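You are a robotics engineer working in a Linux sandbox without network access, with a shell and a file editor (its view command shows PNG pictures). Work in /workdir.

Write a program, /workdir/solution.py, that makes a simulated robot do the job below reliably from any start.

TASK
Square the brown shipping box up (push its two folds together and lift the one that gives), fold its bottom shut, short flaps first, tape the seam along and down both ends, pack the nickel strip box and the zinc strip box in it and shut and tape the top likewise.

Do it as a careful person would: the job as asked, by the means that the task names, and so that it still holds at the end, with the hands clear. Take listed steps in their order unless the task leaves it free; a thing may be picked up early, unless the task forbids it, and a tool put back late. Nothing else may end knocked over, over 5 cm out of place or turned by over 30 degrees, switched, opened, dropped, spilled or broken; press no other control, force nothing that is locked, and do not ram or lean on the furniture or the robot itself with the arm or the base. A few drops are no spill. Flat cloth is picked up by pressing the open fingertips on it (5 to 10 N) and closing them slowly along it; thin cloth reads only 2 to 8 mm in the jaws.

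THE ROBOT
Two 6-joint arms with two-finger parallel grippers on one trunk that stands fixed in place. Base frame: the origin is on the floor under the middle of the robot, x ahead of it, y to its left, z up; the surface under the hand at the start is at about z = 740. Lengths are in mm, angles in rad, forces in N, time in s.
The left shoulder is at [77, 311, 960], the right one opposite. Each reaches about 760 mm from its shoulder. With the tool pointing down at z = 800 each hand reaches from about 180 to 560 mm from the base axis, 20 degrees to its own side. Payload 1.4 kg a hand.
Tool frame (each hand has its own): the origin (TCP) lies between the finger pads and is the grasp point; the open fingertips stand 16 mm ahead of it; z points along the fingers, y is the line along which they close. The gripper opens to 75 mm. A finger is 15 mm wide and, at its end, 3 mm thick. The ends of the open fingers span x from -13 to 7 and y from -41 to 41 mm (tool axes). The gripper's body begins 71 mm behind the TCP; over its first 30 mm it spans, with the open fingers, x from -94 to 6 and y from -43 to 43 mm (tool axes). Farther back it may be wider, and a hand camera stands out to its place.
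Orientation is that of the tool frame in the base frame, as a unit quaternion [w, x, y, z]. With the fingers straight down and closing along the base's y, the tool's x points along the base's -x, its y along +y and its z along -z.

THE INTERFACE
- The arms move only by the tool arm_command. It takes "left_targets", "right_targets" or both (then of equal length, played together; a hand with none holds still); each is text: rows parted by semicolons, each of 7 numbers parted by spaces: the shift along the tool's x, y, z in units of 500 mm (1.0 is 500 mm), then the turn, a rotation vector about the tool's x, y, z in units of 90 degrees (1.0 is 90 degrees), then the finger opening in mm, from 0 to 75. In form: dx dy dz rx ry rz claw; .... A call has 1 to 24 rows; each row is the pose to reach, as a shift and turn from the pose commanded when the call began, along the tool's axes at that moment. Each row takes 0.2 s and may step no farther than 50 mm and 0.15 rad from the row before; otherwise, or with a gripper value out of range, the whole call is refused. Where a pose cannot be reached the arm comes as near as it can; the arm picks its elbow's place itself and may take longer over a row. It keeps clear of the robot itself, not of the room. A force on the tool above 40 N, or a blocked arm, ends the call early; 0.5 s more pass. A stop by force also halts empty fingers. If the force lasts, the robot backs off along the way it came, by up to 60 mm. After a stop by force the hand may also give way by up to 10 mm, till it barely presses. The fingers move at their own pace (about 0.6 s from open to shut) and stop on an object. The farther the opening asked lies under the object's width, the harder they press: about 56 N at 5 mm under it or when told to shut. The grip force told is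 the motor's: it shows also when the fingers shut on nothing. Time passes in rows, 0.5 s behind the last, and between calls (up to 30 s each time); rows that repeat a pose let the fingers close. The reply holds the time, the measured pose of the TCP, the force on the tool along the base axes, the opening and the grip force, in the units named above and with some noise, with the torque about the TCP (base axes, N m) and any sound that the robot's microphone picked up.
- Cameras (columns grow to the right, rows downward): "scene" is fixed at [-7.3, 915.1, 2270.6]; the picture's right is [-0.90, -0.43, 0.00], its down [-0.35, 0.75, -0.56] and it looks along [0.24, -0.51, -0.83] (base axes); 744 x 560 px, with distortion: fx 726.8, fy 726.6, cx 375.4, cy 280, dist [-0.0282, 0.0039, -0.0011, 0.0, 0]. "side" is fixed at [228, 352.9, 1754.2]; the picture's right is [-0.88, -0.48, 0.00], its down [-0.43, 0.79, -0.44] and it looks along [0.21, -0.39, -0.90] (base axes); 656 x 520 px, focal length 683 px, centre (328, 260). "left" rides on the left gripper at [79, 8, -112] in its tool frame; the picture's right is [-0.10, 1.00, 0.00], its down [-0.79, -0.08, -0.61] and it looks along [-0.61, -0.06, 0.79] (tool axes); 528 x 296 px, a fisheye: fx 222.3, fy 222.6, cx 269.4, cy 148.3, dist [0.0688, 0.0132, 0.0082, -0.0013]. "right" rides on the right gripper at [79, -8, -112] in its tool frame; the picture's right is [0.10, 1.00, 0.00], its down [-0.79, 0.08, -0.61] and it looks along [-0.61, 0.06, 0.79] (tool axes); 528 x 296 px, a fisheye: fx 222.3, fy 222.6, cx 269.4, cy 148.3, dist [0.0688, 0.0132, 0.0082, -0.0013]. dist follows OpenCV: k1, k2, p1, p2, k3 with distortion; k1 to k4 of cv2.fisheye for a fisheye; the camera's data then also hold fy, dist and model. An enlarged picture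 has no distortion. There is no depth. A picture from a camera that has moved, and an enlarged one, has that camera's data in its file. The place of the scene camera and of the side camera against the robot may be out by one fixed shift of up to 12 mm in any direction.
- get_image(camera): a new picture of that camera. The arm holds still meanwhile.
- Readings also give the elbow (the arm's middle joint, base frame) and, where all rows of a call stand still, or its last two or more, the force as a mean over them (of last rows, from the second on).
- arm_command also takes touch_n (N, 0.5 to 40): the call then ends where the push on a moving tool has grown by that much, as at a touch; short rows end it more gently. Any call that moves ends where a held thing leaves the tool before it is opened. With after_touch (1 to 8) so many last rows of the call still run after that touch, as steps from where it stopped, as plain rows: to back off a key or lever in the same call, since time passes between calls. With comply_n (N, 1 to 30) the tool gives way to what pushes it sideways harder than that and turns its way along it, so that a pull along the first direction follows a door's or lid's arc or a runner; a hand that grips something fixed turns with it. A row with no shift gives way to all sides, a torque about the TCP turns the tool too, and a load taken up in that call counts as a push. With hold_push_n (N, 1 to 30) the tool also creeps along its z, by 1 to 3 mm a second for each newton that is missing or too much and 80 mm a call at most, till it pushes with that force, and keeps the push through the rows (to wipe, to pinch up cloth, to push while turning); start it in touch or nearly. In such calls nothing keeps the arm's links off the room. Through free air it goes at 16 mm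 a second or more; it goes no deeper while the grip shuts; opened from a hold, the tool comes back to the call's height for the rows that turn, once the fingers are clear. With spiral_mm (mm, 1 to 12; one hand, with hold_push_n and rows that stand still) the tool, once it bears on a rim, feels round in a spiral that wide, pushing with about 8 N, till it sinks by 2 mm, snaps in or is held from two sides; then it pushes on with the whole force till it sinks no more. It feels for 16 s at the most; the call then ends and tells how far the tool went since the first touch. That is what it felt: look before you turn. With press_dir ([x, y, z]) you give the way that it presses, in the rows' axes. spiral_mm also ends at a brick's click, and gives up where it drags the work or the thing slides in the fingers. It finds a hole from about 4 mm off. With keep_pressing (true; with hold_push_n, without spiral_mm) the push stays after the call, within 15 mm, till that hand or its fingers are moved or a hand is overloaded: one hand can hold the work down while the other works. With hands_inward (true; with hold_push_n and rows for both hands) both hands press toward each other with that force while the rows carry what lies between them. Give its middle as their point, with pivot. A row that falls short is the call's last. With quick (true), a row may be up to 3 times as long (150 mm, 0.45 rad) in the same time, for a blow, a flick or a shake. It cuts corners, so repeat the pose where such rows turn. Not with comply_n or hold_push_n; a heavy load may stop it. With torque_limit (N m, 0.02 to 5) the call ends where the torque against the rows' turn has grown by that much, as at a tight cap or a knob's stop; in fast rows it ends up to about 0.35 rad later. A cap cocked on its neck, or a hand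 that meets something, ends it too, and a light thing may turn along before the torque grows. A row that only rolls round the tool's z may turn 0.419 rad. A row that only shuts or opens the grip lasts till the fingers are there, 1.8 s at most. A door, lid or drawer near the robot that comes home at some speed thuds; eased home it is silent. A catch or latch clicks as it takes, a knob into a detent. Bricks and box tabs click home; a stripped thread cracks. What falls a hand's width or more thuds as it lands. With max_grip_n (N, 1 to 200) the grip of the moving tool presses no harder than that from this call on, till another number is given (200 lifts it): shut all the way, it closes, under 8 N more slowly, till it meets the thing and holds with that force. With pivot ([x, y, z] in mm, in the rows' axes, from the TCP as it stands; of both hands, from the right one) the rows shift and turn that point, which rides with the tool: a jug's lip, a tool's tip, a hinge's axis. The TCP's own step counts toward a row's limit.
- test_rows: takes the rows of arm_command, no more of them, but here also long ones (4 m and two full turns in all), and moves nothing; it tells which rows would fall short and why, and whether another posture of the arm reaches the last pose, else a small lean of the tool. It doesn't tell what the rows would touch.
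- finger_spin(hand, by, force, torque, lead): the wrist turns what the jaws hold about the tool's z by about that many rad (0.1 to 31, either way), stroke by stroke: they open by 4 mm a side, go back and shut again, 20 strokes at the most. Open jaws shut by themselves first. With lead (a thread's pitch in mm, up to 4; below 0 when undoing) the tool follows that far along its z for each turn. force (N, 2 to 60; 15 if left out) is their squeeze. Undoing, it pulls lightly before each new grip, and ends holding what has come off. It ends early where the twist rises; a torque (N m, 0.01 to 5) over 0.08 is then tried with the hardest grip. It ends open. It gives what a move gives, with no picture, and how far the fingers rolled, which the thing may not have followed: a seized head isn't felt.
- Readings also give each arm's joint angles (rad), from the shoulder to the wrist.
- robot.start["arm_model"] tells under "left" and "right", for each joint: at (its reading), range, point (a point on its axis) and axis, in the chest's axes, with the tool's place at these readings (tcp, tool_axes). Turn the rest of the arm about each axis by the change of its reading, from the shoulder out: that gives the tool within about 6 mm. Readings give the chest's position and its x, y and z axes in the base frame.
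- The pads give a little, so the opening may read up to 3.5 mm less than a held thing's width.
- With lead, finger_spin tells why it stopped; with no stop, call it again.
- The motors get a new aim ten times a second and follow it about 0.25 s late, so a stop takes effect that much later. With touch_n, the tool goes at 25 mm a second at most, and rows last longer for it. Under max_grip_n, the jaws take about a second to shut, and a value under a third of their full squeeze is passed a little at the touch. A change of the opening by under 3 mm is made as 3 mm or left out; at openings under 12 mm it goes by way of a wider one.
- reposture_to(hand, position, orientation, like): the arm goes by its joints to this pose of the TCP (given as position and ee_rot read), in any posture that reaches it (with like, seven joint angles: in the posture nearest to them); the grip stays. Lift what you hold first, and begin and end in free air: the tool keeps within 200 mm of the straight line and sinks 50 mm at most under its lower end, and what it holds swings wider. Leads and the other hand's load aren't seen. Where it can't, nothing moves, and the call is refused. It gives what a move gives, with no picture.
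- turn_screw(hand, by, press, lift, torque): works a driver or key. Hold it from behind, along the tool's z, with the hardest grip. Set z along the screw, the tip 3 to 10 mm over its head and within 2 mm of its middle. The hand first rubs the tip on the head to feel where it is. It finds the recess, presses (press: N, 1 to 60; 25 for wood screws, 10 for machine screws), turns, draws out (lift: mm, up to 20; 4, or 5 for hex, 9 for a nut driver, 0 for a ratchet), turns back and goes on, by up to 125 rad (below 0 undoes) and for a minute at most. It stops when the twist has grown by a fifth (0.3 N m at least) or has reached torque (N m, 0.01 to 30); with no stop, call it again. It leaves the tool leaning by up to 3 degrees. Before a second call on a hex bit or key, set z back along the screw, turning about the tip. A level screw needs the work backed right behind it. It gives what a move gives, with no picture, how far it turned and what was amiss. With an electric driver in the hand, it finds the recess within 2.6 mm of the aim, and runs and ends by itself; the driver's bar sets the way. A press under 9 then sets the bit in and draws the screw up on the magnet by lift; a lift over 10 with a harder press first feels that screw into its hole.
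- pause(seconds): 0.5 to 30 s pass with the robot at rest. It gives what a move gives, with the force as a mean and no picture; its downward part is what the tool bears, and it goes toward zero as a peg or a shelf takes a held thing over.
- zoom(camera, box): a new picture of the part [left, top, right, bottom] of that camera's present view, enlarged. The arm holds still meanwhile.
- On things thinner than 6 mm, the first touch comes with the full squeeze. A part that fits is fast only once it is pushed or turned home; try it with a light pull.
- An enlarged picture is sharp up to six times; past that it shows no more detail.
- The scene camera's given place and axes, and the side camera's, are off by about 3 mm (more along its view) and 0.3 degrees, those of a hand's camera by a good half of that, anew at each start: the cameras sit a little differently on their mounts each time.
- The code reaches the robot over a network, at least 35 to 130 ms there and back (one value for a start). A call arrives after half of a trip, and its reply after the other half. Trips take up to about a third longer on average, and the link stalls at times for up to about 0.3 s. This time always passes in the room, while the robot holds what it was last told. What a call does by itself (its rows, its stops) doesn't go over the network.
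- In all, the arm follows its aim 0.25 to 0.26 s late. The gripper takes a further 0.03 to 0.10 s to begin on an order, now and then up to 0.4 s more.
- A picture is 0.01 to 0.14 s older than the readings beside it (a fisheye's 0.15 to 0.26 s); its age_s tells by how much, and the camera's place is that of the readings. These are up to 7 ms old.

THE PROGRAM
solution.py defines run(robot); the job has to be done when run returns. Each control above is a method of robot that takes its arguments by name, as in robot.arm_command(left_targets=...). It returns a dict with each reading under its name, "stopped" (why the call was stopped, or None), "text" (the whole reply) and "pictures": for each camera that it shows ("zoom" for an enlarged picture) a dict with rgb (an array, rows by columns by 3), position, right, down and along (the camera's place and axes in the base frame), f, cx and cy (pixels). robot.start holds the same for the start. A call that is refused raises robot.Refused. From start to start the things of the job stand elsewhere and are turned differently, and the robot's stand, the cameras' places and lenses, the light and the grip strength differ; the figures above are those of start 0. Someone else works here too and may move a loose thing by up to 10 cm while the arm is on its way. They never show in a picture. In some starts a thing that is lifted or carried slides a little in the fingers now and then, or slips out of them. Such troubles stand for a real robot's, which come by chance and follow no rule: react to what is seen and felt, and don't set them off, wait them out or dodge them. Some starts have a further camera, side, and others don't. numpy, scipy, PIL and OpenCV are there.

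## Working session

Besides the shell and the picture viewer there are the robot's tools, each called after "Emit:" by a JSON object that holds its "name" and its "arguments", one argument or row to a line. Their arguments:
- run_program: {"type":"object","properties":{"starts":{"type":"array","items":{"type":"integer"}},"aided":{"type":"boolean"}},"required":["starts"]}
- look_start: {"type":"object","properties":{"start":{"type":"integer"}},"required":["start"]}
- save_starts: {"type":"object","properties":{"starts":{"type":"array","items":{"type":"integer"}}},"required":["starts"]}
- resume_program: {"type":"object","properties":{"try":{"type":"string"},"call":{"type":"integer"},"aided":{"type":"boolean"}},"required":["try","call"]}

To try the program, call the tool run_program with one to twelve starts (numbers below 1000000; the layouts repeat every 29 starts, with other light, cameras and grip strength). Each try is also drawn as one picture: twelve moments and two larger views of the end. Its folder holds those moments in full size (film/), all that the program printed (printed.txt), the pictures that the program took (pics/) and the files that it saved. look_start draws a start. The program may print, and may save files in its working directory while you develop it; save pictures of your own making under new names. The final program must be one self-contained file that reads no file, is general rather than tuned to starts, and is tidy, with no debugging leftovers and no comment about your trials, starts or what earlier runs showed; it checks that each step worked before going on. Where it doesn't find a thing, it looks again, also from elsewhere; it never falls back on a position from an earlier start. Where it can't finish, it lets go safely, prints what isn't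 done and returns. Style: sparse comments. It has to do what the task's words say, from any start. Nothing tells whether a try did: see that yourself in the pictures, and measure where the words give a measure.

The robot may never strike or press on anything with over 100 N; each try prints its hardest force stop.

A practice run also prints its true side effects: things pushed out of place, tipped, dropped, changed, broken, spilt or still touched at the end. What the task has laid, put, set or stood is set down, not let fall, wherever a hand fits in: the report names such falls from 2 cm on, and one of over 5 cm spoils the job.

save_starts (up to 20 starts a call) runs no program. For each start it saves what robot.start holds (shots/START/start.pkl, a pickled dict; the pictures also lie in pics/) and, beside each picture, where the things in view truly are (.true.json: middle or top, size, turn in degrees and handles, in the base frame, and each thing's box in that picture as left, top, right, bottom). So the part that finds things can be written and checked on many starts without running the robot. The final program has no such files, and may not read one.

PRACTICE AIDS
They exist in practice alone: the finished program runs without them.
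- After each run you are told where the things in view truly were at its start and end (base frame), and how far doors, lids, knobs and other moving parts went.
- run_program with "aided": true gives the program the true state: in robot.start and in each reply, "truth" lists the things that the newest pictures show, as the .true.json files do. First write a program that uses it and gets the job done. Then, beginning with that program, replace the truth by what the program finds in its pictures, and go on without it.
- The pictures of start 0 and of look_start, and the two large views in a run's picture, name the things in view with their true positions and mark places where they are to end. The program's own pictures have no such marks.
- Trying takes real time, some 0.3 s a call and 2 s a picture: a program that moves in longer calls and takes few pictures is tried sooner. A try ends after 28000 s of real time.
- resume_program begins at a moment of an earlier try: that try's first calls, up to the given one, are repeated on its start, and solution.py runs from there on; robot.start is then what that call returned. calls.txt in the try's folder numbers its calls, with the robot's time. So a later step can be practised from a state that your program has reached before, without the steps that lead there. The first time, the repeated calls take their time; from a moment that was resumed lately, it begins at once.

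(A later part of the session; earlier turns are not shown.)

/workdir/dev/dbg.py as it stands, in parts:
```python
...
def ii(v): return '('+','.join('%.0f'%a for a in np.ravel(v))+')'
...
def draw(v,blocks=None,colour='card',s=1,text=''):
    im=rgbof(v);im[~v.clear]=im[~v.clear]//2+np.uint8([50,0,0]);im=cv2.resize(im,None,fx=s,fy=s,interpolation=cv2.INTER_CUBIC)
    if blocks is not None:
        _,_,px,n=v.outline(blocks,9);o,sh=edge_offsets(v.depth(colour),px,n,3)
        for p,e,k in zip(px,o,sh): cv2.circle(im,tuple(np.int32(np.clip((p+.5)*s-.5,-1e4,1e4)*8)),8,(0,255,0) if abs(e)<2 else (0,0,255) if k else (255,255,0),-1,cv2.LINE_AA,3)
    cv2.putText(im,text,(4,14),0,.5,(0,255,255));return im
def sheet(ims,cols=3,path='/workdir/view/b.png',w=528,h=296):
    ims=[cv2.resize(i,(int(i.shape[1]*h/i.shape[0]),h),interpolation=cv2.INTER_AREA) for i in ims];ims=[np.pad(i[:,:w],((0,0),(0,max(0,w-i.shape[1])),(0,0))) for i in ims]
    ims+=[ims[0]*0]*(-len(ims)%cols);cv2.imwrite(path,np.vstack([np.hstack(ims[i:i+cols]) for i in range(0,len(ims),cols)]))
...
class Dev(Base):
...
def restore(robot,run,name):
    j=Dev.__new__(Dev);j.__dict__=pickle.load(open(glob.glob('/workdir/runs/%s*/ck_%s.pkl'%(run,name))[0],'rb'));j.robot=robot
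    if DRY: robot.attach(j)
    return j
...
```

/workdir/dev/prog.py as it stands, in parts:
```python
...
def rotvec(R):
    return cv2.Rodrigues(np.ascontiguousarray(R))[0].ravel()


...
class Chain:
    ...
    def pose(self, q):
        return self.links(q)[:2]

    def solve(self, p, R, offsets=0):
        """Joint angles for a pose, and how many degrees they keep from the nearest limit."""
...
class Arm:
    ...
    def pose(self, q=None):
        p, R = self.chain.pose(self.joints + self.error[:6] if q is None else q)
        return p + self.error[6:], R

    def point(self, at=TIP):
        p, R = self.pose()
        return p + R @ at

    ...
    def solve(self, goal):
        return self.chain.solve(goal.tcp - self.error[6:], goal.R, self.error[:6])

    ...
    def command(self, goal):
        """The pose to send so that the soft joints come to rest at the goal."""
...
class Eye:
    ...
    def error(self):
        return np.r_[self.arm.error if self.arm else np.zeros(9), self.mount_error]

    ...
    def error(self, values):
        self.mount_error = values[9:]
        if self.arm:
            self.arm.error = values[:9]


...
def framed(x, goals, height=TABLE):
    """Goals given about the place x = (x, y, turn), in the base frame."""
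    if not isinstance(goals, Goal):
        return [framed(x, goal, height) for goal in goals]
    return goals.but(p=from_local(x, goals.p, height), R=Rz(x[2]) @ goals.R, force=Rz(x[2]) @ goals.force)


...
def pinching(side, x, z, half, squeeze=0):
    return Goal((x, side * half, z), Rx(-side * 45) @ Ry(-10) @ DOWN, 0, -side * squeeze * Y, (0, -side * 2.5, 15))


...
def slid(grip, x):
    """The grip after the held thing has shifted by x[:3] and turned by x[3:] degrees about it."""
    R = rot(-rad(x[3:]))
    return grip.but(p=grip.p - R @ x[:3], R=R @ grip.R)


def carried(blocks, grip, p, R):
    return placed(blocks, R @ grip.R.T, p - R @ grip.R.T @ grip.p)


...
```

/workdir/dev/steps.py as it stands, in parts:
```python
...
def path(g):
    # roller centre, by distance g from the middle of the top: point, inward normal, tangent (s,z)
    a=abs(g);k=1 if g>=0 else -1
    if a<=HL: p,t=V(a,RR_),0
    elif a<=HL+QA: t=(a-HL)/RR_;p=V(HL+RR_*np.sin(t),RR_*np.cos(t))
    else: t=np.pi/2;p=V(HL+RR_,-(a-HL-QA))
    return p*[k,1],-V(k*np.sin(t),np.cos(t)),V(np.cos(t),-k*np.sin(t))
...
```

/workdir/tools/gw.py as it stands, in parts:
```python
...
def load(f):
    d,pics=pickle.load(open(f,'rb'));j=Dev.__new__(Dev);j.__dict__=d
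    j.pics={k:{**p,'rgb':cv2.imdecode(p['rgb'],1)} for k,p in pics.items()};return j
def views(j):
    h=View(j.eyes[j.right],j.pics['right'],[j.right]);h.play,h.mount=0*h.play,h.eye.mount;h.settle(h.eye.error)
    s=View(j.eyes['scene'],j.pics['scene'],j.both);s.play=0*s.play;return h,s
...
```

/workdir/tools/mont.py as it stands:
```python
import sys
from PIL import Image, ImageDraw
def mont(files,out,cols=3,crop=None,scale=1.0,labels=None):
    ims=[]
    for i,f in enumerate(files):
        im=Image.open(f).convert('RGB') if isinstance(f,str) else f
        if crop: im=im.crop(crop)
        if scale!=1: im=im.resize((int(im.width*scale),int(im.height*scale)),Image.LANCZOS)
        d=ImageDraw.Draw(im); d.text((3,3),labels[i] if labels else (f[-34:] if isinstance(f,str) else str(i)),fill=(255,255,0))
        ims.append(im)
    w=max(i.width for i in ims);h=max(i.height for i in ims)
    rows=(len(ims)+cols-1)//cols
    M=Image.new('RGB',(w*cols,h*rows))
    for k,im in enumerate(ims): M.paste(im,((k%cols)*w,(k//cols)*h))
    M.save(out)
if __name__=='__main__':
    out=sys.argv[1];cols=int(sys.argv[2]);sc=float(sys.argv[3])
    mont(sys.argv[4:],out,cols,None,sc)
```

View /workdir/view/b.png

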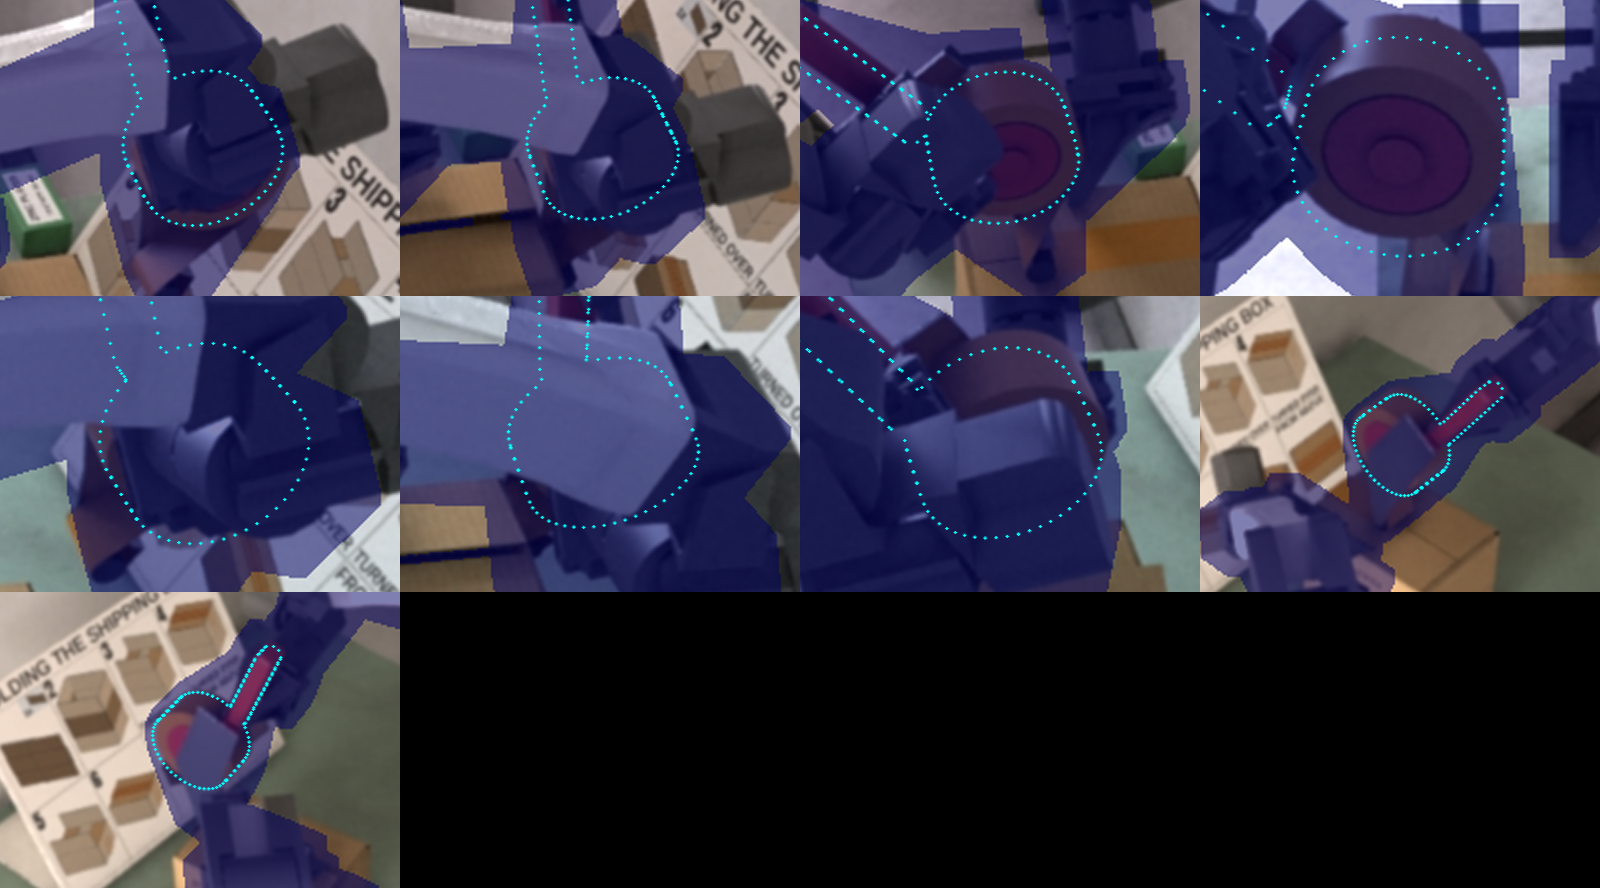

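```bash
cd /workdir && cat > /tmp/t.py <<'E'
import sys;sys.path.insert(0,'/workdir/tools')
from gw import *
ims=[]
for r,n,sl in (('51',630,(0,0,-15.8,0,15.2,0)),('51',580,(0,0,-15.8,0,15.2,0)),('51',253,(5.7,0,1.8,0,1.8,0)),('55',664,(5,0,-4.5,0,0,0)),('55',322,(3,0,-2.5,0,0,0)),('34',263,(.6,0,1.5,0,.9,0))):
    j=load('/workdir/runs/092_start%s/w_%04d.pkl'%(r,n));h,s=views(j)
    ims.append(draw(h,carried(GUN_NEAR,slid(j.grasp,vec(*sl)),*j.right.pose()),'gun',1,'%s %d'%(r,n)))
sheet(ims,3)
E
python3 /tmp/t.py
```

```text
(no output)
```

View /workdir/view/b.png

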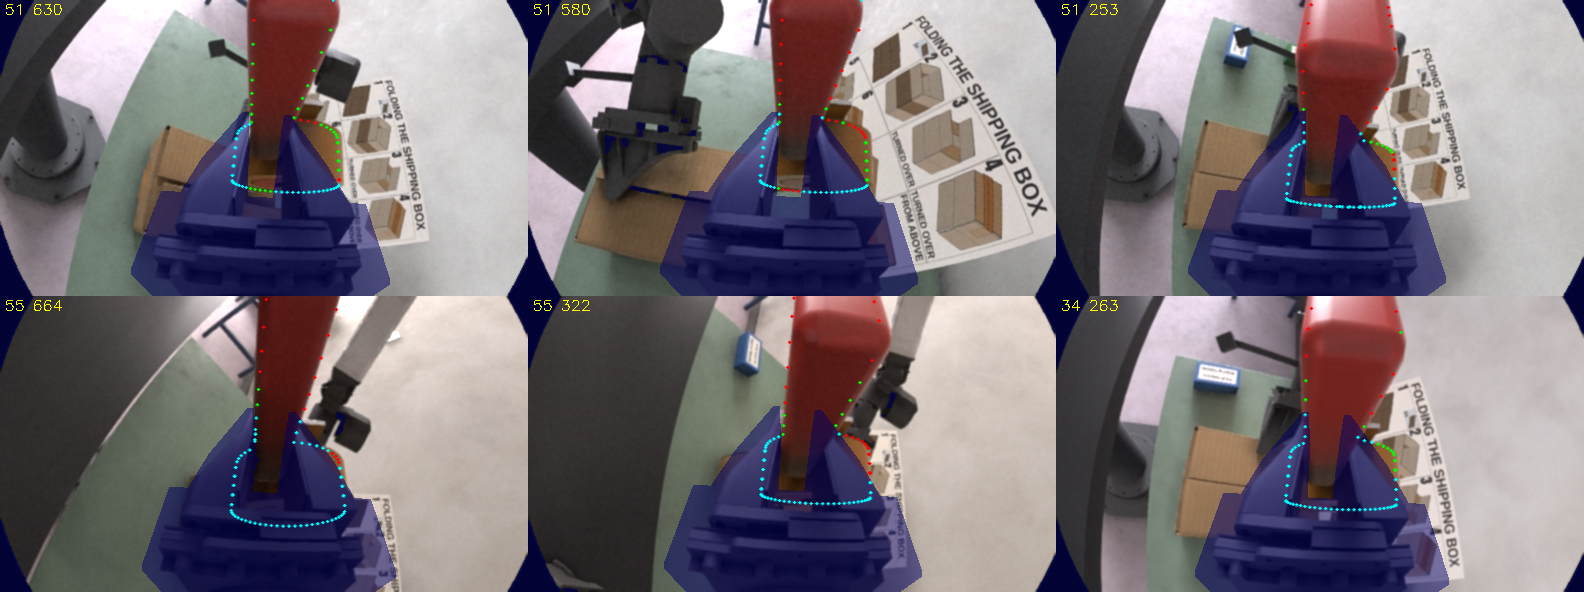

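```bash
cd /workdir && cat > /tmp/t.py <<'E'
import sys;sys.path.insert(0,'/workdir/tools')
from gw import *
for r,x in (('34',(403.6,-164.3,-4.3)),('51',(407.8,-179.9,-3.7)),('55',(416.7,-168.7,.3))):
    j=restore(None,'092_start'+r,'lay bottom') if 0 else Dev.__new__(Dev);j.__dict__=pickle.load(open('/workdir/runs/092_start%s/ck_lay bottom.pkl'%r,'rb'))
    for a in j.both:
      for out,z in ((-5,820),(0,828),(0,836)):
        g=framed(x,pinching(a.side,-8,0,70.2+out+(2.8 if out else 0),9),z);a.q=a.solve(g)[0]-.01*(out==0)*0;a.lead=np.zeros(6);p,R=a.command(g);q,sl=a.solve(g);qc=a.chain.solve(p,R)
        if z==828: print(r,a.name,ii(deg(q)),'%.0f'%sl,ii(deg(qc[0])),'%.0f'%qc[1],ii(p-a.chain.pose(q-a.error[:6])[0]))
j.__dict__=pickle.load(open('/workdir/runs/092_start34/ck_fail.pkl','rb'));print([ii(deg(a.joints)) for a in j.both],[ii(a.point()) for a in j.both], ii(deg(j.left.error[:6])))
E
python3 /tmp/t.py; tail -6 runs/092_start34/calls.txt; python3 tools/mont.py view/a.png 2 0.9 runs/092_start34/film/11* $(ls runs/092_start34/pics/*scene.png | tail -1)
```

```text
34 left (39,37,105,0,62,49) 59 (41,36,102,-11,59,49) 56 (-9,-31,31)
34 right (-13,27,117,31,44,-2) 40 (-11,28,116,33,36,3) 34 (-8,26,15)
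51 left (37,42,95,6,61,48) 49 (39,41,94,-1,56,51) 47 (-9,-32,28)
51 right (-13,28,115,33,44,-4) 43 (-11,29,115,34,39,-5) 37 (-8,28,14)
55 left (37,38,102,1,64,51) 56 (38,37,101,-8,57,54) 54 (-5,-31,31)
55 right (-11,30,111,36,44,-6) 44 (-9,31,111,36,39,-5) 37 (-11,29,13)
['(38,37,103,-6,64,47)', '(-13,27,116,32,43,1)'] ['(408,-89,821)', '(389,-238,829)'] (0,1,1,6,-1,1)
365 683.0 s get_image
366 685.3 s arm_command
367 686.5 s arm_command
368 688.0 s arm_command
369 689.8 s arm_command
370 691.4 s arm_command
```

View /workdir/view/a.png

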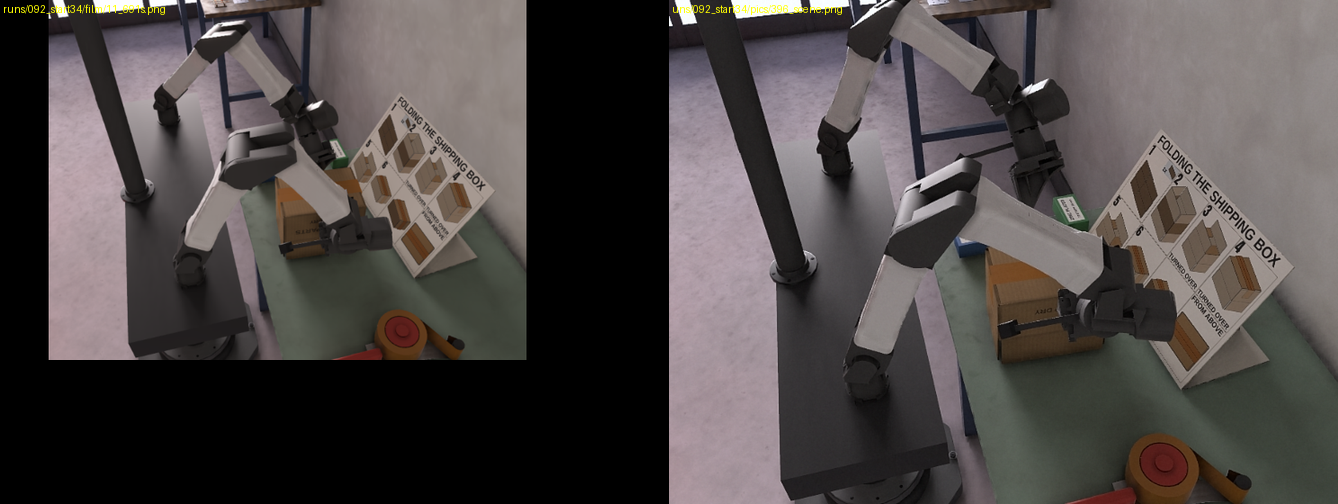

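```bash
cd /workdir && cat > /tmp/t.py <<'E'
import sys;sys.path.insert(0,'/workdir/tools')
from gw import *
for r in ('34','51','55'):
    M=[]
    for f in sorted(glob.glob('/workdir/runs/092_start%s/w_*.pkl'%r)):
        j=Dev.__new__(Dev);j.__dict__=pickle.load(open(f,'rb'))[0]
        for a in j.both:
            qc=a.chain.solve(*a.sent)[0];p,R=a.chain.pose(a.joints)
            M.append(np.r_[deg(qc-a.joints),norm(a.sent[0]-p),deg(norm(rotvec(a.sent[1]@R.T)))])
    M=np.abs(M);print(r,ii(M[::2].max(0)),ii(M[1::2].max(0)))
E
python3 /tmp/t.py; grep -l "blocked" runs/*/log.txt | tr '\n' ' '; grep -h "blocked" runs/*/log.txt | grep -v TROUBLE | cut -c1-90 | sort | uniq | head
```

```text
34 (2,6,4,10,11,3,108,19) (2,4,3,15,7,5,46,21)
51 (2,6,4,10,11,3,108,18) (2,3,3,15,6,5,50,22)
55 (2,6,4,11,11,3,105,19) (2,4,4,12,6,8,48,22)
runs/012_start12/log.txt runs/014_start128/log.txt runs/014_start41/log.txt runs/014_start99/log.txt runs/049_start26/log.txt runs/084_start3/log.txt runs/092_start34/log.txt 158  l p(358,-145,912) e(-38,-64,-88) eR(26,-14,-22) f(1,-1,22) gap0 q(52,50,51,56,83,28) 
21  l p(345,111,751) e(-5,3,-3) eR(1,2,1) f(0,33,6) gap0 q(11,43,122,3,42,17) r p(346,-247
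28  l p(342,118,752) e(-8,-0,-1) eR(-0,2,0) f(0,1,1) gap0 q(11,41,122,7,46,16) r p(349,-19
28  l p(346,118,752) e(-4,-1,-1) eR(-0,1,0) f(-0,2,-1) gap0 q(11,41,122,7,46,16) r p(349,-
28  l p(354,118,750) e(4,-2,-1) eR(-0,-0,0) f(0,1,1) gap0 q(8,46,120,2,35,13) r p(346,-200
370 **  stopped in row 2 (left hand): the arm was blocked; the commanded pose is now the m
603 **  stopped in row 8 (left hand): the arm was blocked; the commanded pose is now the m
```

```bash
cd /workdir; wc -l src/*.py dev/dbg.py; cat tools/mk.sh tools/sol.sh; cat solution.py; cat src/a_geo.py src/b_arm.py
```

```text
  119 src/a_geo.py
  317 src/b_arm.py
  225 src/c_see.py
   70 src/d_things.py
  165 src/e_look.py
  142 src/f_moves.py
   86 src/g_plan.py
  538 src/h_job.py
  121 dev/dbg.py
 1783 total
#!/bin/bash
cd /workdir; cat src/*.py > dev/prog.py
#!/bin/bash
# writes the dev stub: args of go()
cd /workdir; tools/mk.sh; printf 'import sys;sys.path.insert(0,"/workdir/dev")\nfrom dbg import *\ndef run(robot):\n    go(robot,%s)\n' "$1" > solution.py
import sys;sys.path.insert(0,"/workdir/dev")
from dbg import *
def run(robot):
    quiet();s=30 if abs(robot.start['t']-RT)<8 else 41;j=restore(robot,'092_start%d'%s,'flat');x=j.places['box'].copy();print(ff(x),robot.start['t'])
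    mv=Dev.move
    def move(s,paths,**k):
        for a,p in paths.items():
            if isinstance(p,list) and len(p)>8 and len(paths)==1 and s.on:
                for i in range(0,len(p),3): move(s,{a:p[i:i+3]},**{**k,'hold':0})
                return
        mv(s,paths,**k)
        if s.on:
            s.call('get_image',camera='scene');b=s.truth['box']
            print(*['%s%s>%s'%(a.name[0],ii(to_local(x,a.goal.p)[1:]),ii(to_local(x,a.point(a.goal.at)))) for a in s.both],ii(to_local(x,vec(*b['centre']))),b.get('tilt'),s.truth['box left wall']['now'])
    Dev.move=move;j.on=False;cb=j.confirm_box
    def c(*a): cb(*a);j.on=True
    j.confirm_box=c
    try: y=j.pop(x);j.raise_wall(y,20)
    except Trouble as e: print(e)
RT=216.8
"""Squares a flat shipping box, shuts and tapes its bottom, packs it, shuts and tapes its top."""
from functools import partial
from itertools import product

import cv2
import numpy as np
from scipy.optimize import minimize

X, Y, Z = np.eye(3)
DOWN = np.diag([-1.0, 1.0, -1.0])
TABLE = 740.0
rad, deg, norm = np.radians, np.degrees, np.linalg.norm


class Trouble(Exception):
    """A step did not have its effect."""


# ---------------------------------------------------------------- geometry

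def vec(*values):
    return np.array(values, float)


def unit(v):
    return v / norm(v)


def cross(a, b):
    return np.array([a[1] * b[2] - a[2] * b[1], a[2] * b[0] - a[0] * b[2], a[0] * b[1] - a[1] * b[0]])


def sin(degrees):
    return np.sin(rad(degrees))


def cos(degrees):
    return np.cos(rad(degrees))


def wrap(degrees, period=360):
    return (degrees + period / 2) % period - period / 2


def heading(v):
    return deg(np.arctan2(v[1], v[0]))


def rot(w):
    return cv2.Rodrigues(np.asarray(w, float))[0]


def rotvec(R):
    return cv2.Rodrigues(np.ascontiguousarray(R))[0].ravel()


def Rx(degrees):
    return rot(X * rad(degrees))


def Ry(degrees):
    return rot(Y * rad(degrees))


def Rz(degrees):
    return rot(Z * rad(degrees))


def from_quaternion(q):
    return rot(unit(vec(*q[1:]) + 1e-12) * 2 * np.arctan2(norm(q[1:]), q[0]))


def to_quaternion(R):
    w = rotvec(R) + 1e-12
    return np.r_[np.cos(norm(w) / 2), np.sin(norm(w) / 2) * unit(w)]


def aim(z, x_hint):
    z = unit(z)
    x = unit(x_hint - z * (x_hint @ z))
    return np.c_[x, cross(z, x), z]


def turn_about(axis, a, b):
    return np.arctan2(axis @ cross(a, b), a @ b - (a @ axis) * (b @ axis))


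def block(centre, half, R=np.eye(3)):
    """A cuboid as four rows: its centre and its three half edges."""
    return np.vstack([centre, (R * half).T])


def placed(blocks, R, p):
    blocks = np.asarray(blocks) @ R.T
    blocks[:, 0] += p
    return blocks


def corners(blocks):
    signs = np.array([(1, *s) for s in product((-1, 0, 1), repeat=3)], float)
    return (signs @ np.asarray(blocks)).reshape(-1, 3)


def distance(points, blocks):
    """Signed distance from each point to the nearest block."""
    half = norm(blocks[:, 1:], axis=2)
    local = (points[None] - blocks[:, :1]) @ (blocks[:, 1:] / half[..., None]).transpose(0, 2, 1)
    over = np.abs(local) - half[:, None]
    return (norm(np.maximum(over, 0), axis=2) + np.minimum(over.max(2), 0)).min(0)


def hits(origin, rays, blocks):
    inverse = np.linalg.inv(blocks[:, 1:])
    start = (origin - blocks[:, :1]) @ inverse
    step = rays @ inverse + 1e-12
    a, b = (-1 - start) / step, (1 - start) / step
    return (np.maximum(np.minimum(a, b).max(2), 0) < np.maximum(a, b).min(2)).any(0)


# ---------------------------------------------------------------- arms

JOINTS = [0, 1, 3, 4, 5, 6]
STIFFNESS = vec(80, 80, 80, 10, 10, 10)
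FRICTION = rad(vec(0.35, 1.2, 1.2, 1.0, 0.9, 0.9))
TIP = vec(0, 0, 15)
BLOCKED = 105  # a command farther than this from the tool would stop the arm


class Chain:
    def __init__(self, model, chest):
        self.home = vec(*model["at"])[JOINTS]
        self.low, self.high = np.array(model["range"])[JOINTS].T
        self.axes = np.array([unit(vec(*model["axis"][i])) for i in JOINTS])
        self.points = np.array(model["point"])[JOINTS] + chest
        self.p = vec(*model["tcp"]) + chest
        self.R = aim(vec(*model["tool_axes"][2]), vec(*model["tool_axes"][0]))
        self.wrist = self.points[5] + self.axes[5] * ((self.points[4] - self.points[5]) @ self.axes[5])

    def links(self, q):
        R, t, axes, points = np.eye(3), np.zeros(3), [], []
        for axis, point, angle in zip(self.axes, self.points, q - self.home):
            axes.append(R @ axis)
            points.append(R @ point + t)
            R = R @ rot(axis * angle)
            t = points[-1] - R @ point
        return R @ self.p + t, R @ self.R, np.array(axes), np.array(points)

    def pose(self, q):
        return self.links(q)[:2]

    def solve(self, p, R, offsets=0):
        """Joint angles for a pose, and how many degrees they keep from the nearest limit."""
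        A, P, R = self.axes, self.points, R @ self.R.T
        wrist = p + R @ (self.wrist - self.p) - P[0]
        base = turn_about(A[0], self.wrist - P[0], wrist)
        back = rot(-base * A[0])
        wrist, R = back @ wrist + P[0], back @ R
        side = np.arccos(np.clip(R @ A[5] @ A[1], -1, 1)) - np.arccos(A[5] @ A[1])
        side *= np.sign(A[4] @ cross(A[1], A[5]))
        pitch = turn_about(A[1], rot(side * A[4]) @ A[5], R @ A[5])
        roll = turn_about(A[5], self.R[:, 0], rot(-side * A[4]) @ rot(-pitch * A[1]) @ R @ self.R[:, 0])
        span = wrist - rot(pitch * A[1]) @ (self.wrist - P[3]) - P[1]
        upper, fore = P[2] - P[1], P[3] - P[2]
        bend = (span @ span - upper @ upper - fore @ fore) / (2 * norm(upper) * norm(fore))
        elbow = np.arccos(np.clip(bend, -1, 0.985)) - turn_about(A[1], upper, fore)
        shoulder = turn_about(A[1], upper + rot(elbow * A[1]) @ fore, span)
        q = self.home + [base, shoulder, elbow, pitch - shoulder - elbow, side, roll]
        low, high = self.low + offsets, self.high + offsets
        q = rad(wrap(deg(q - (low + high) / 2))) + (low + high) / 2
        slack = min(deg(np.minimum(q - low, high - q).min()), (0.96 - bend) * 60)
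        return np.clip(q, low, high), slack


class Goal:
    """Where the tool point `at` is to be, and the force that it is to exert there."""

    def __init__(self, p, R, gap=None, force=(0, 0, 0), at=TIP):
        self.p, self.R, self.gap, self.force, self.at = vec(*p), R, gap, vec(*force), vec(*at)

    @property
    def tcp(self):
        return self.p - self.R @ self.at

    def but(self, shift=0, **changes):
        goal = Goal(**{**vars(self), **changes})
        goal.p = goal.p + shift
        return goal


def hand_parts(gap):
    """Convex pieces of a hand in its tool frame: two fingers, palm, camera and wrist."""
    finger = ((6, 15, 3), (-8, 15, 3), (6, -10, 11), (-32, -10, 11), (6, -32, 19), (-55, -32, 19), (-95, -52, 20),
              (6, -55, 24), (6, -20, 0), (-45, -20, 0), (6, -55, 0))
    wide = max(43, gap / 2 + 25)
    parts = [[(x, k * (gap / 2 + width), z) for x, z, width in finger] for k in (-1, 1)]
    parts += [list(product((-95, -45, 6), (-wide, 0, wide), (-56, -90))), list(product((35, 65, 100), (-22, 22), (-100, -138)))]
    parts += [[(-44 + 40 * cos(a), 40 * sin(a), z) for a in range(0, 360, 60) for z in (-110, -160, -205)]]
    return [np.array(part, float) for part in parts]


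class Arm:
    """One arm. `error` holds its joint offsets and base shift; poses and goals are corrected by it."""

    def __init__(self, name, reply):
        self.name, self.side = name, 1 if name == "left" else -1
        self.chain = Chain(reply["arm_model"][name], vec(*reply["chest position"]))
        self.error = np.zeros(9)
        self.unload()
        self.read(reply)
        self.resync()
        self.sent, self.adrift = self.chain.pose(self.joints), True

    def unload(self):
        self.mass, self.mass_at, self.held = 0.0, np.zeros(3), np.zeros((0, 3))

    def read(self, reply):
        self.joints = vec(*reply[self.name + "_joint angles"])[JOINTS]
        self.gap = reply[self.name + "_finger_gap"]

    def resync(self):
        gap = self.goal.gap if hasattr(self, "goal") else 75
        self.q, self.lead = self.joints + self.error[:6], np.zeros(6)
        self.goal = Goal(self.point(), self.pose()[1], gap)

    def pose(self, q=None):
        p, R = self.chain.pose(self.joints + self.error[:6] if q is None else q)
        return p + self.error[6:], R

    def point(self, at=TIP):
        p, R = self.pose()
        return p + R @ at

    def lag(self):
        return self.point(self.goal.at) - self.goal.p

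    def solve(self, goal):
        return self.chain.solve(goal.tcp - self.error[6:], goal.R, self.error[:6])

    def parts(self, q, gap):
        p, R, _, joints = self.chain.links(q)
        limbs = [np.array([a + (b - a) * t + 40 * d for t in (0, 0.3, 0.6, 1) for d in (X, Y, Z, -Y, -Z)])
                 for a, b in (joints[[3, 2]], joints[[2, 1]])]
        return [part + self.error[6:] for part in [h @ R.T + p for h in hand_parts(gap) + [self.held]] + limbs]

    def body(self, q, gap):
        return np.vstack(self.parts(q, gap)[:-1])

    def fold(self, q):
        """The room between the hand's camera and the upper arm."""
        p, R, _, (_, shoulder, elbow, *_) = self.chain.links(q - self.error[:6])
        points, along = hand_parts(0)[3] @ R.T + p - shoulder, unit(elbow - shoulder)
        return norm(points - np.outer(np.clip(points @ along, 0, norm(elbow - shoulder)), along), axis=1).min() - 30

    def command(self, goal):
        """The pose to send so that the soft joints come to rest at the goal."""
        q = self.solve(goal)[0]
        self.lead = np.clip(self.lead + (q - self.q) / 0.004, -1, 1)
        self.q, self.goal = q, goal
        p, R, axes, points = self.chain.links(q)
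        torque = np.cross(axes, p + R @ goal.at - points) @ goal.force
        torque += np.cross(axes, p + R @ self.mass_at - points) @ Z * 9.81 * self.mass
        give = self.lead * FRICTION + torque / 1000 / STIFFNESS
        q = q - self.error[:6] + give / max(1, norm(give @ np.cross(axes, p - points)) / BLOCKED)
        return self.chain.pose(np.clip(q, self.chain.low + 0.005, self.chain.high - 0.005))

    def push(self):
        """The force at the tool point, from how far it is held off its goal."""
        p, R, axes, points = self.chain.links(self.q)
        J = np.cross(axes, p + R @ self.goal.at - points)
        return self.goal.force - np.linalg.solve(J.T @ (J / STIFFNESS[:, None]) / 1000, self.lag())


def between(p0, R0, p1, R1, t):
    return p0 + (p1 - p0) * t, rot(rotvec(R1 @ R0.T) * t) @ R0


def pieces(*ratios):
    return max(1, int(np.ceil(max(ratios) - 1e-6)))


def worst(margins):
    return -4 * np.log(np.exp(-np.clip(np.hstack(margins), -1000, 45) / 4).sum())


def best_of(options, margins):
    return max(options, key=lambda option: worst(margins(option)))


def optimum(options, steps, margins):
    """The best that a local search finds from the three best options."""
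    def cost(x):
        return -worst(margins(vec(*x)))

    results = [minimize(cost, x, method="Nelder-Mead", options={"maxfev": 120, "initial_simplex": np.vstack([x, x + np.diag(steps)])})
               for x in sorted(options, key=cost)[:3]]
    return min(results, key=lambda result: result.fun).x


class Arms:
    def __init__(self, robot):
        self.robot = robot
        self.left, self.right = Arm("left", robot.start), Arm("right", robot.start)
        self.both = (self.left, self.right)
        self.sounds = ""
        self.obstacles = {"shelf": [block((20, 0, 868), (152, 490, 40)), block((0, 0, 1200), (55, 55, 310))],
                          "table": [block((400, 0, TABLE - 100), (900, 1200, 100))]}

    def call(self, control, **arguments):
        reply = getattr(self.robot, control)(**arguments)
        if "left_position" in reply:
            for arm in self.both:
                arm.read(reply)
        self.sounds += str(reply.get("heard") or "")
        return reply

    def wait(self, seconds):
        for _ in range(pieces(seconds / 30)):
            self.call("pause", seconds=seconds / pieces(seconds / 30))

    def move(self, paths, step=30, turn=0.1, hold=1):
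        """Leads each arm's tool through its goals, in step with the other."""
        paths = {arm: [path] if isinstance(path, Goal) else path for arm, path in paths.items()}
        rows = {arm: [] for arm in paths}
        for i in range(max(map(len, paths.values()))):
            legs = {}
            for arm, path in paths.items():
                b, a = path[min(i, len(path) - 1)], arm.goal
                legs[arm] = a.but(p=a.tcp + a.R @ b.at), b.but(gap=a.gap if b.gap is None else b.gap)
            n = max(pieces(norm(b.p - a.p) / step, norm(rotvec(b.R @ a.R.T)) / turn, norm(b.force - a.force) / 2.5)
                    for a, b in legs.values())
            for t in np.arange(1, n + 1) / n:
                poses = {}
                for arm, (a, b) in legs.items():
                    goal = Goal(*between(a.p, a.R, b.p, b.R, t), b.gap, a.force + (b.force - a.force) * t, b.at)
                    poses[arm] = (*(rows[arm][-1][:2] if rows[arm] else arm.sent), *arm.command(goal))
                m = max(pieces(norm(p1 - p0) / 48, norm(rotvec(R1 @ R0.T)) / 0.145) for p0, R0, p1, R1 in poses.values())
                for arm in paths:
                    rows[arm] += [(*between(*poses[arm], (j + 1) / m), arm.goal.gap) for j in range(m)]
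        self.send({arm: r + r[-1:] * hold for arm, r in rows.items()})

    def send(self, rows):
        count = max(map(len, rows.values()))
        size = pieces(count / pieces(count / 24))
        for i in range(0, count, size):
            targets = {}
            for arm, part in rows.items():
                p0, R0 = arm.sent
                lines = [np.r_[R0.T @ (p - p0) / 500, rotvec(R0.T @ R) / (np.pi / 2), gap] for p, R, gap in part[i:i + size]]
                targets[arm.name + "_targets"] = "; ".join(" ".join("%.5f" % v for v in line) for line in lines)
                arm.sent = part[i:i + size][-1][:2]
            reply = self.call("arm_command", **targets)
            for arm in rows:
                arm.adrift |= any(key.startswith(arm.name) and "reach" in key for key in reply)
                if reply["stopped"]:
                    arm.sent, arm.adrift = arm.chain.pose(arm.joints), True
                    arm.resync()
            if reply["stopped"]:
                raise Trouble("a move was stopped: %s" % reply["stopped"])

    def firm_up(self, *arms):
        """Adds the level force that the tools lack to stand at their goals."""
        self.move({arm: arm.goal.but(force=np.r_[np.clip(arm.push()[:2], -6, 6), arm.goal.force[2]]) for arm in arms}, hold=2)

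    def grip(self, arm, gap):
        self.move({arm: arm.goal.but(gap=gap)}, hold=4)

    def anchor(self, arm):
        """Makes the commanded pose exactly known; for use in free air."""
        p, R = arm.chain.pose(arm.joints)
        try:
            self.call("reposture_to", hand=arm.name, position=p.tolist(), orientation=to_quaternion(R).tolist(),
                      like=np.insert(arm.joints, 2, 0).tolist())
        except self.robot.Refused:
            return
        arm.resync()
        arm.sent, arm.adrift = (p, R), False

    def clearance(self, arm, postures, gap=None, ignore=()):
        gap = max(arm.gap, arm.goal.gap) if gap is None else gap
        points = np.vstack([arm.body(q, gap) for q in postures])
        room = distance(points, np.vstack([b for name, b in self.obstacles.items() if name not in ignore]))
        if "arm" not in ignore:
            other = self.right if arm is self.left else self.left
            room = np.minimum(room, norm(points[:, None] - other.body(other.q, other.gap), axis=2).min(1) - 30)
        return np.minimum(room.reshape(len(postures), -1).min(1), [arm.fold(q) for q in postures])

    def margins(self, arm, goals, ignore=(), held=None):
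        """How far the goals keep from joint limits and from obstacles, both in about millimetres."""
        postures, slacks = zip(*map(arm.solve, goals))
        before, arm.held = arm.held, arm.held if held is None else held
        room = self.clearance(arm, postures, max(goal.gap or 0 for goal in goals), ignore)
        arm.held = before
        return np.r_[2 * np.array(slacks), room]

    def eased(self, arm, goal):
        """The goal, with the hand leaning towards its shoulder as far as it must to get there."""
        axis = unit(cross(goal.p - arm.chain.points[0], Z))
        return max((goal.but(R=rot(axis * rad(a)) @ goal.R) for a in range(31)), key=lambda g: min(arm.solve(g)[1], 3))

    def home(self, arm):
        return Goal((290, 330 * arm.side, 1000), Ry(-15) @ DOWN)

    def travel(self, arm, goal, hold=1):
        """Goes to a goal by the joints, over or round what is in the way."""
        def detours(g):
            away = unit(arm.chain.points[0] * (1, 1, 0) - g.p * (1, 1, 0))
            shifts = (70 * Z, -70 * g.R[:, 2], 150 * Z + 30 * away, 60 * Z + 90 * away, 230 * Z + 70 * away)
            return [[]] + [[q] for q, slack in (arm.solve(g.but(s)) for s in shifts) if slack > -12]

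        def steps(route):
            return [a + (b - a) * t for a, b in zip(route, route[1:])
                    for n in [pieces(np.abs(b - a).max() / 0.09)] for t in np.arange(1, n + 1) / n]

        if arm.adrift:
            self.anchor(arm)
        end, home = arm.solve(goal)[0], arm.solve(self.home(arm))[0]
        gap = max(arm.gap, arm.goal.gap if goal.gap is None else goal.gap)
        routes = [[arm.q, *a, *m, *b, end] for m in ([], [home]) for a in detours(arm.goal) for b in detours(goal)]
        routes.sort(key=lambda route: np.abs(np.diff(route, axis=0)).max(1).sum() + 0.05 * len(route))
        near = np.minimum(self.clearance(arm, [arm.q, end], gap), 25) - 2
        best, best_room = None, -np.inf
        for path in map(steps, routes):
            rise = 3 * np.arange(len(path))
            room = (self.clearance(arm, path, gap) - np.minimum(22, np.minimum(near[0] + rise, near[1] + rise[::-1]))).min()
            if room > best_room:
                best, best_room = path, room
            if room >= 0:
                break
        way = [Goal(*arm.pose(q), goal.gap, at=(0, 0, 0)) for q in best[:-1]]
        self.move({arm: way + [goal]}, step=48, turn=0.145, hold=hold)

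    def park(self, *arms):
        for arm in arms or self.both:
            self.travel(arm, self.home(arm))
```

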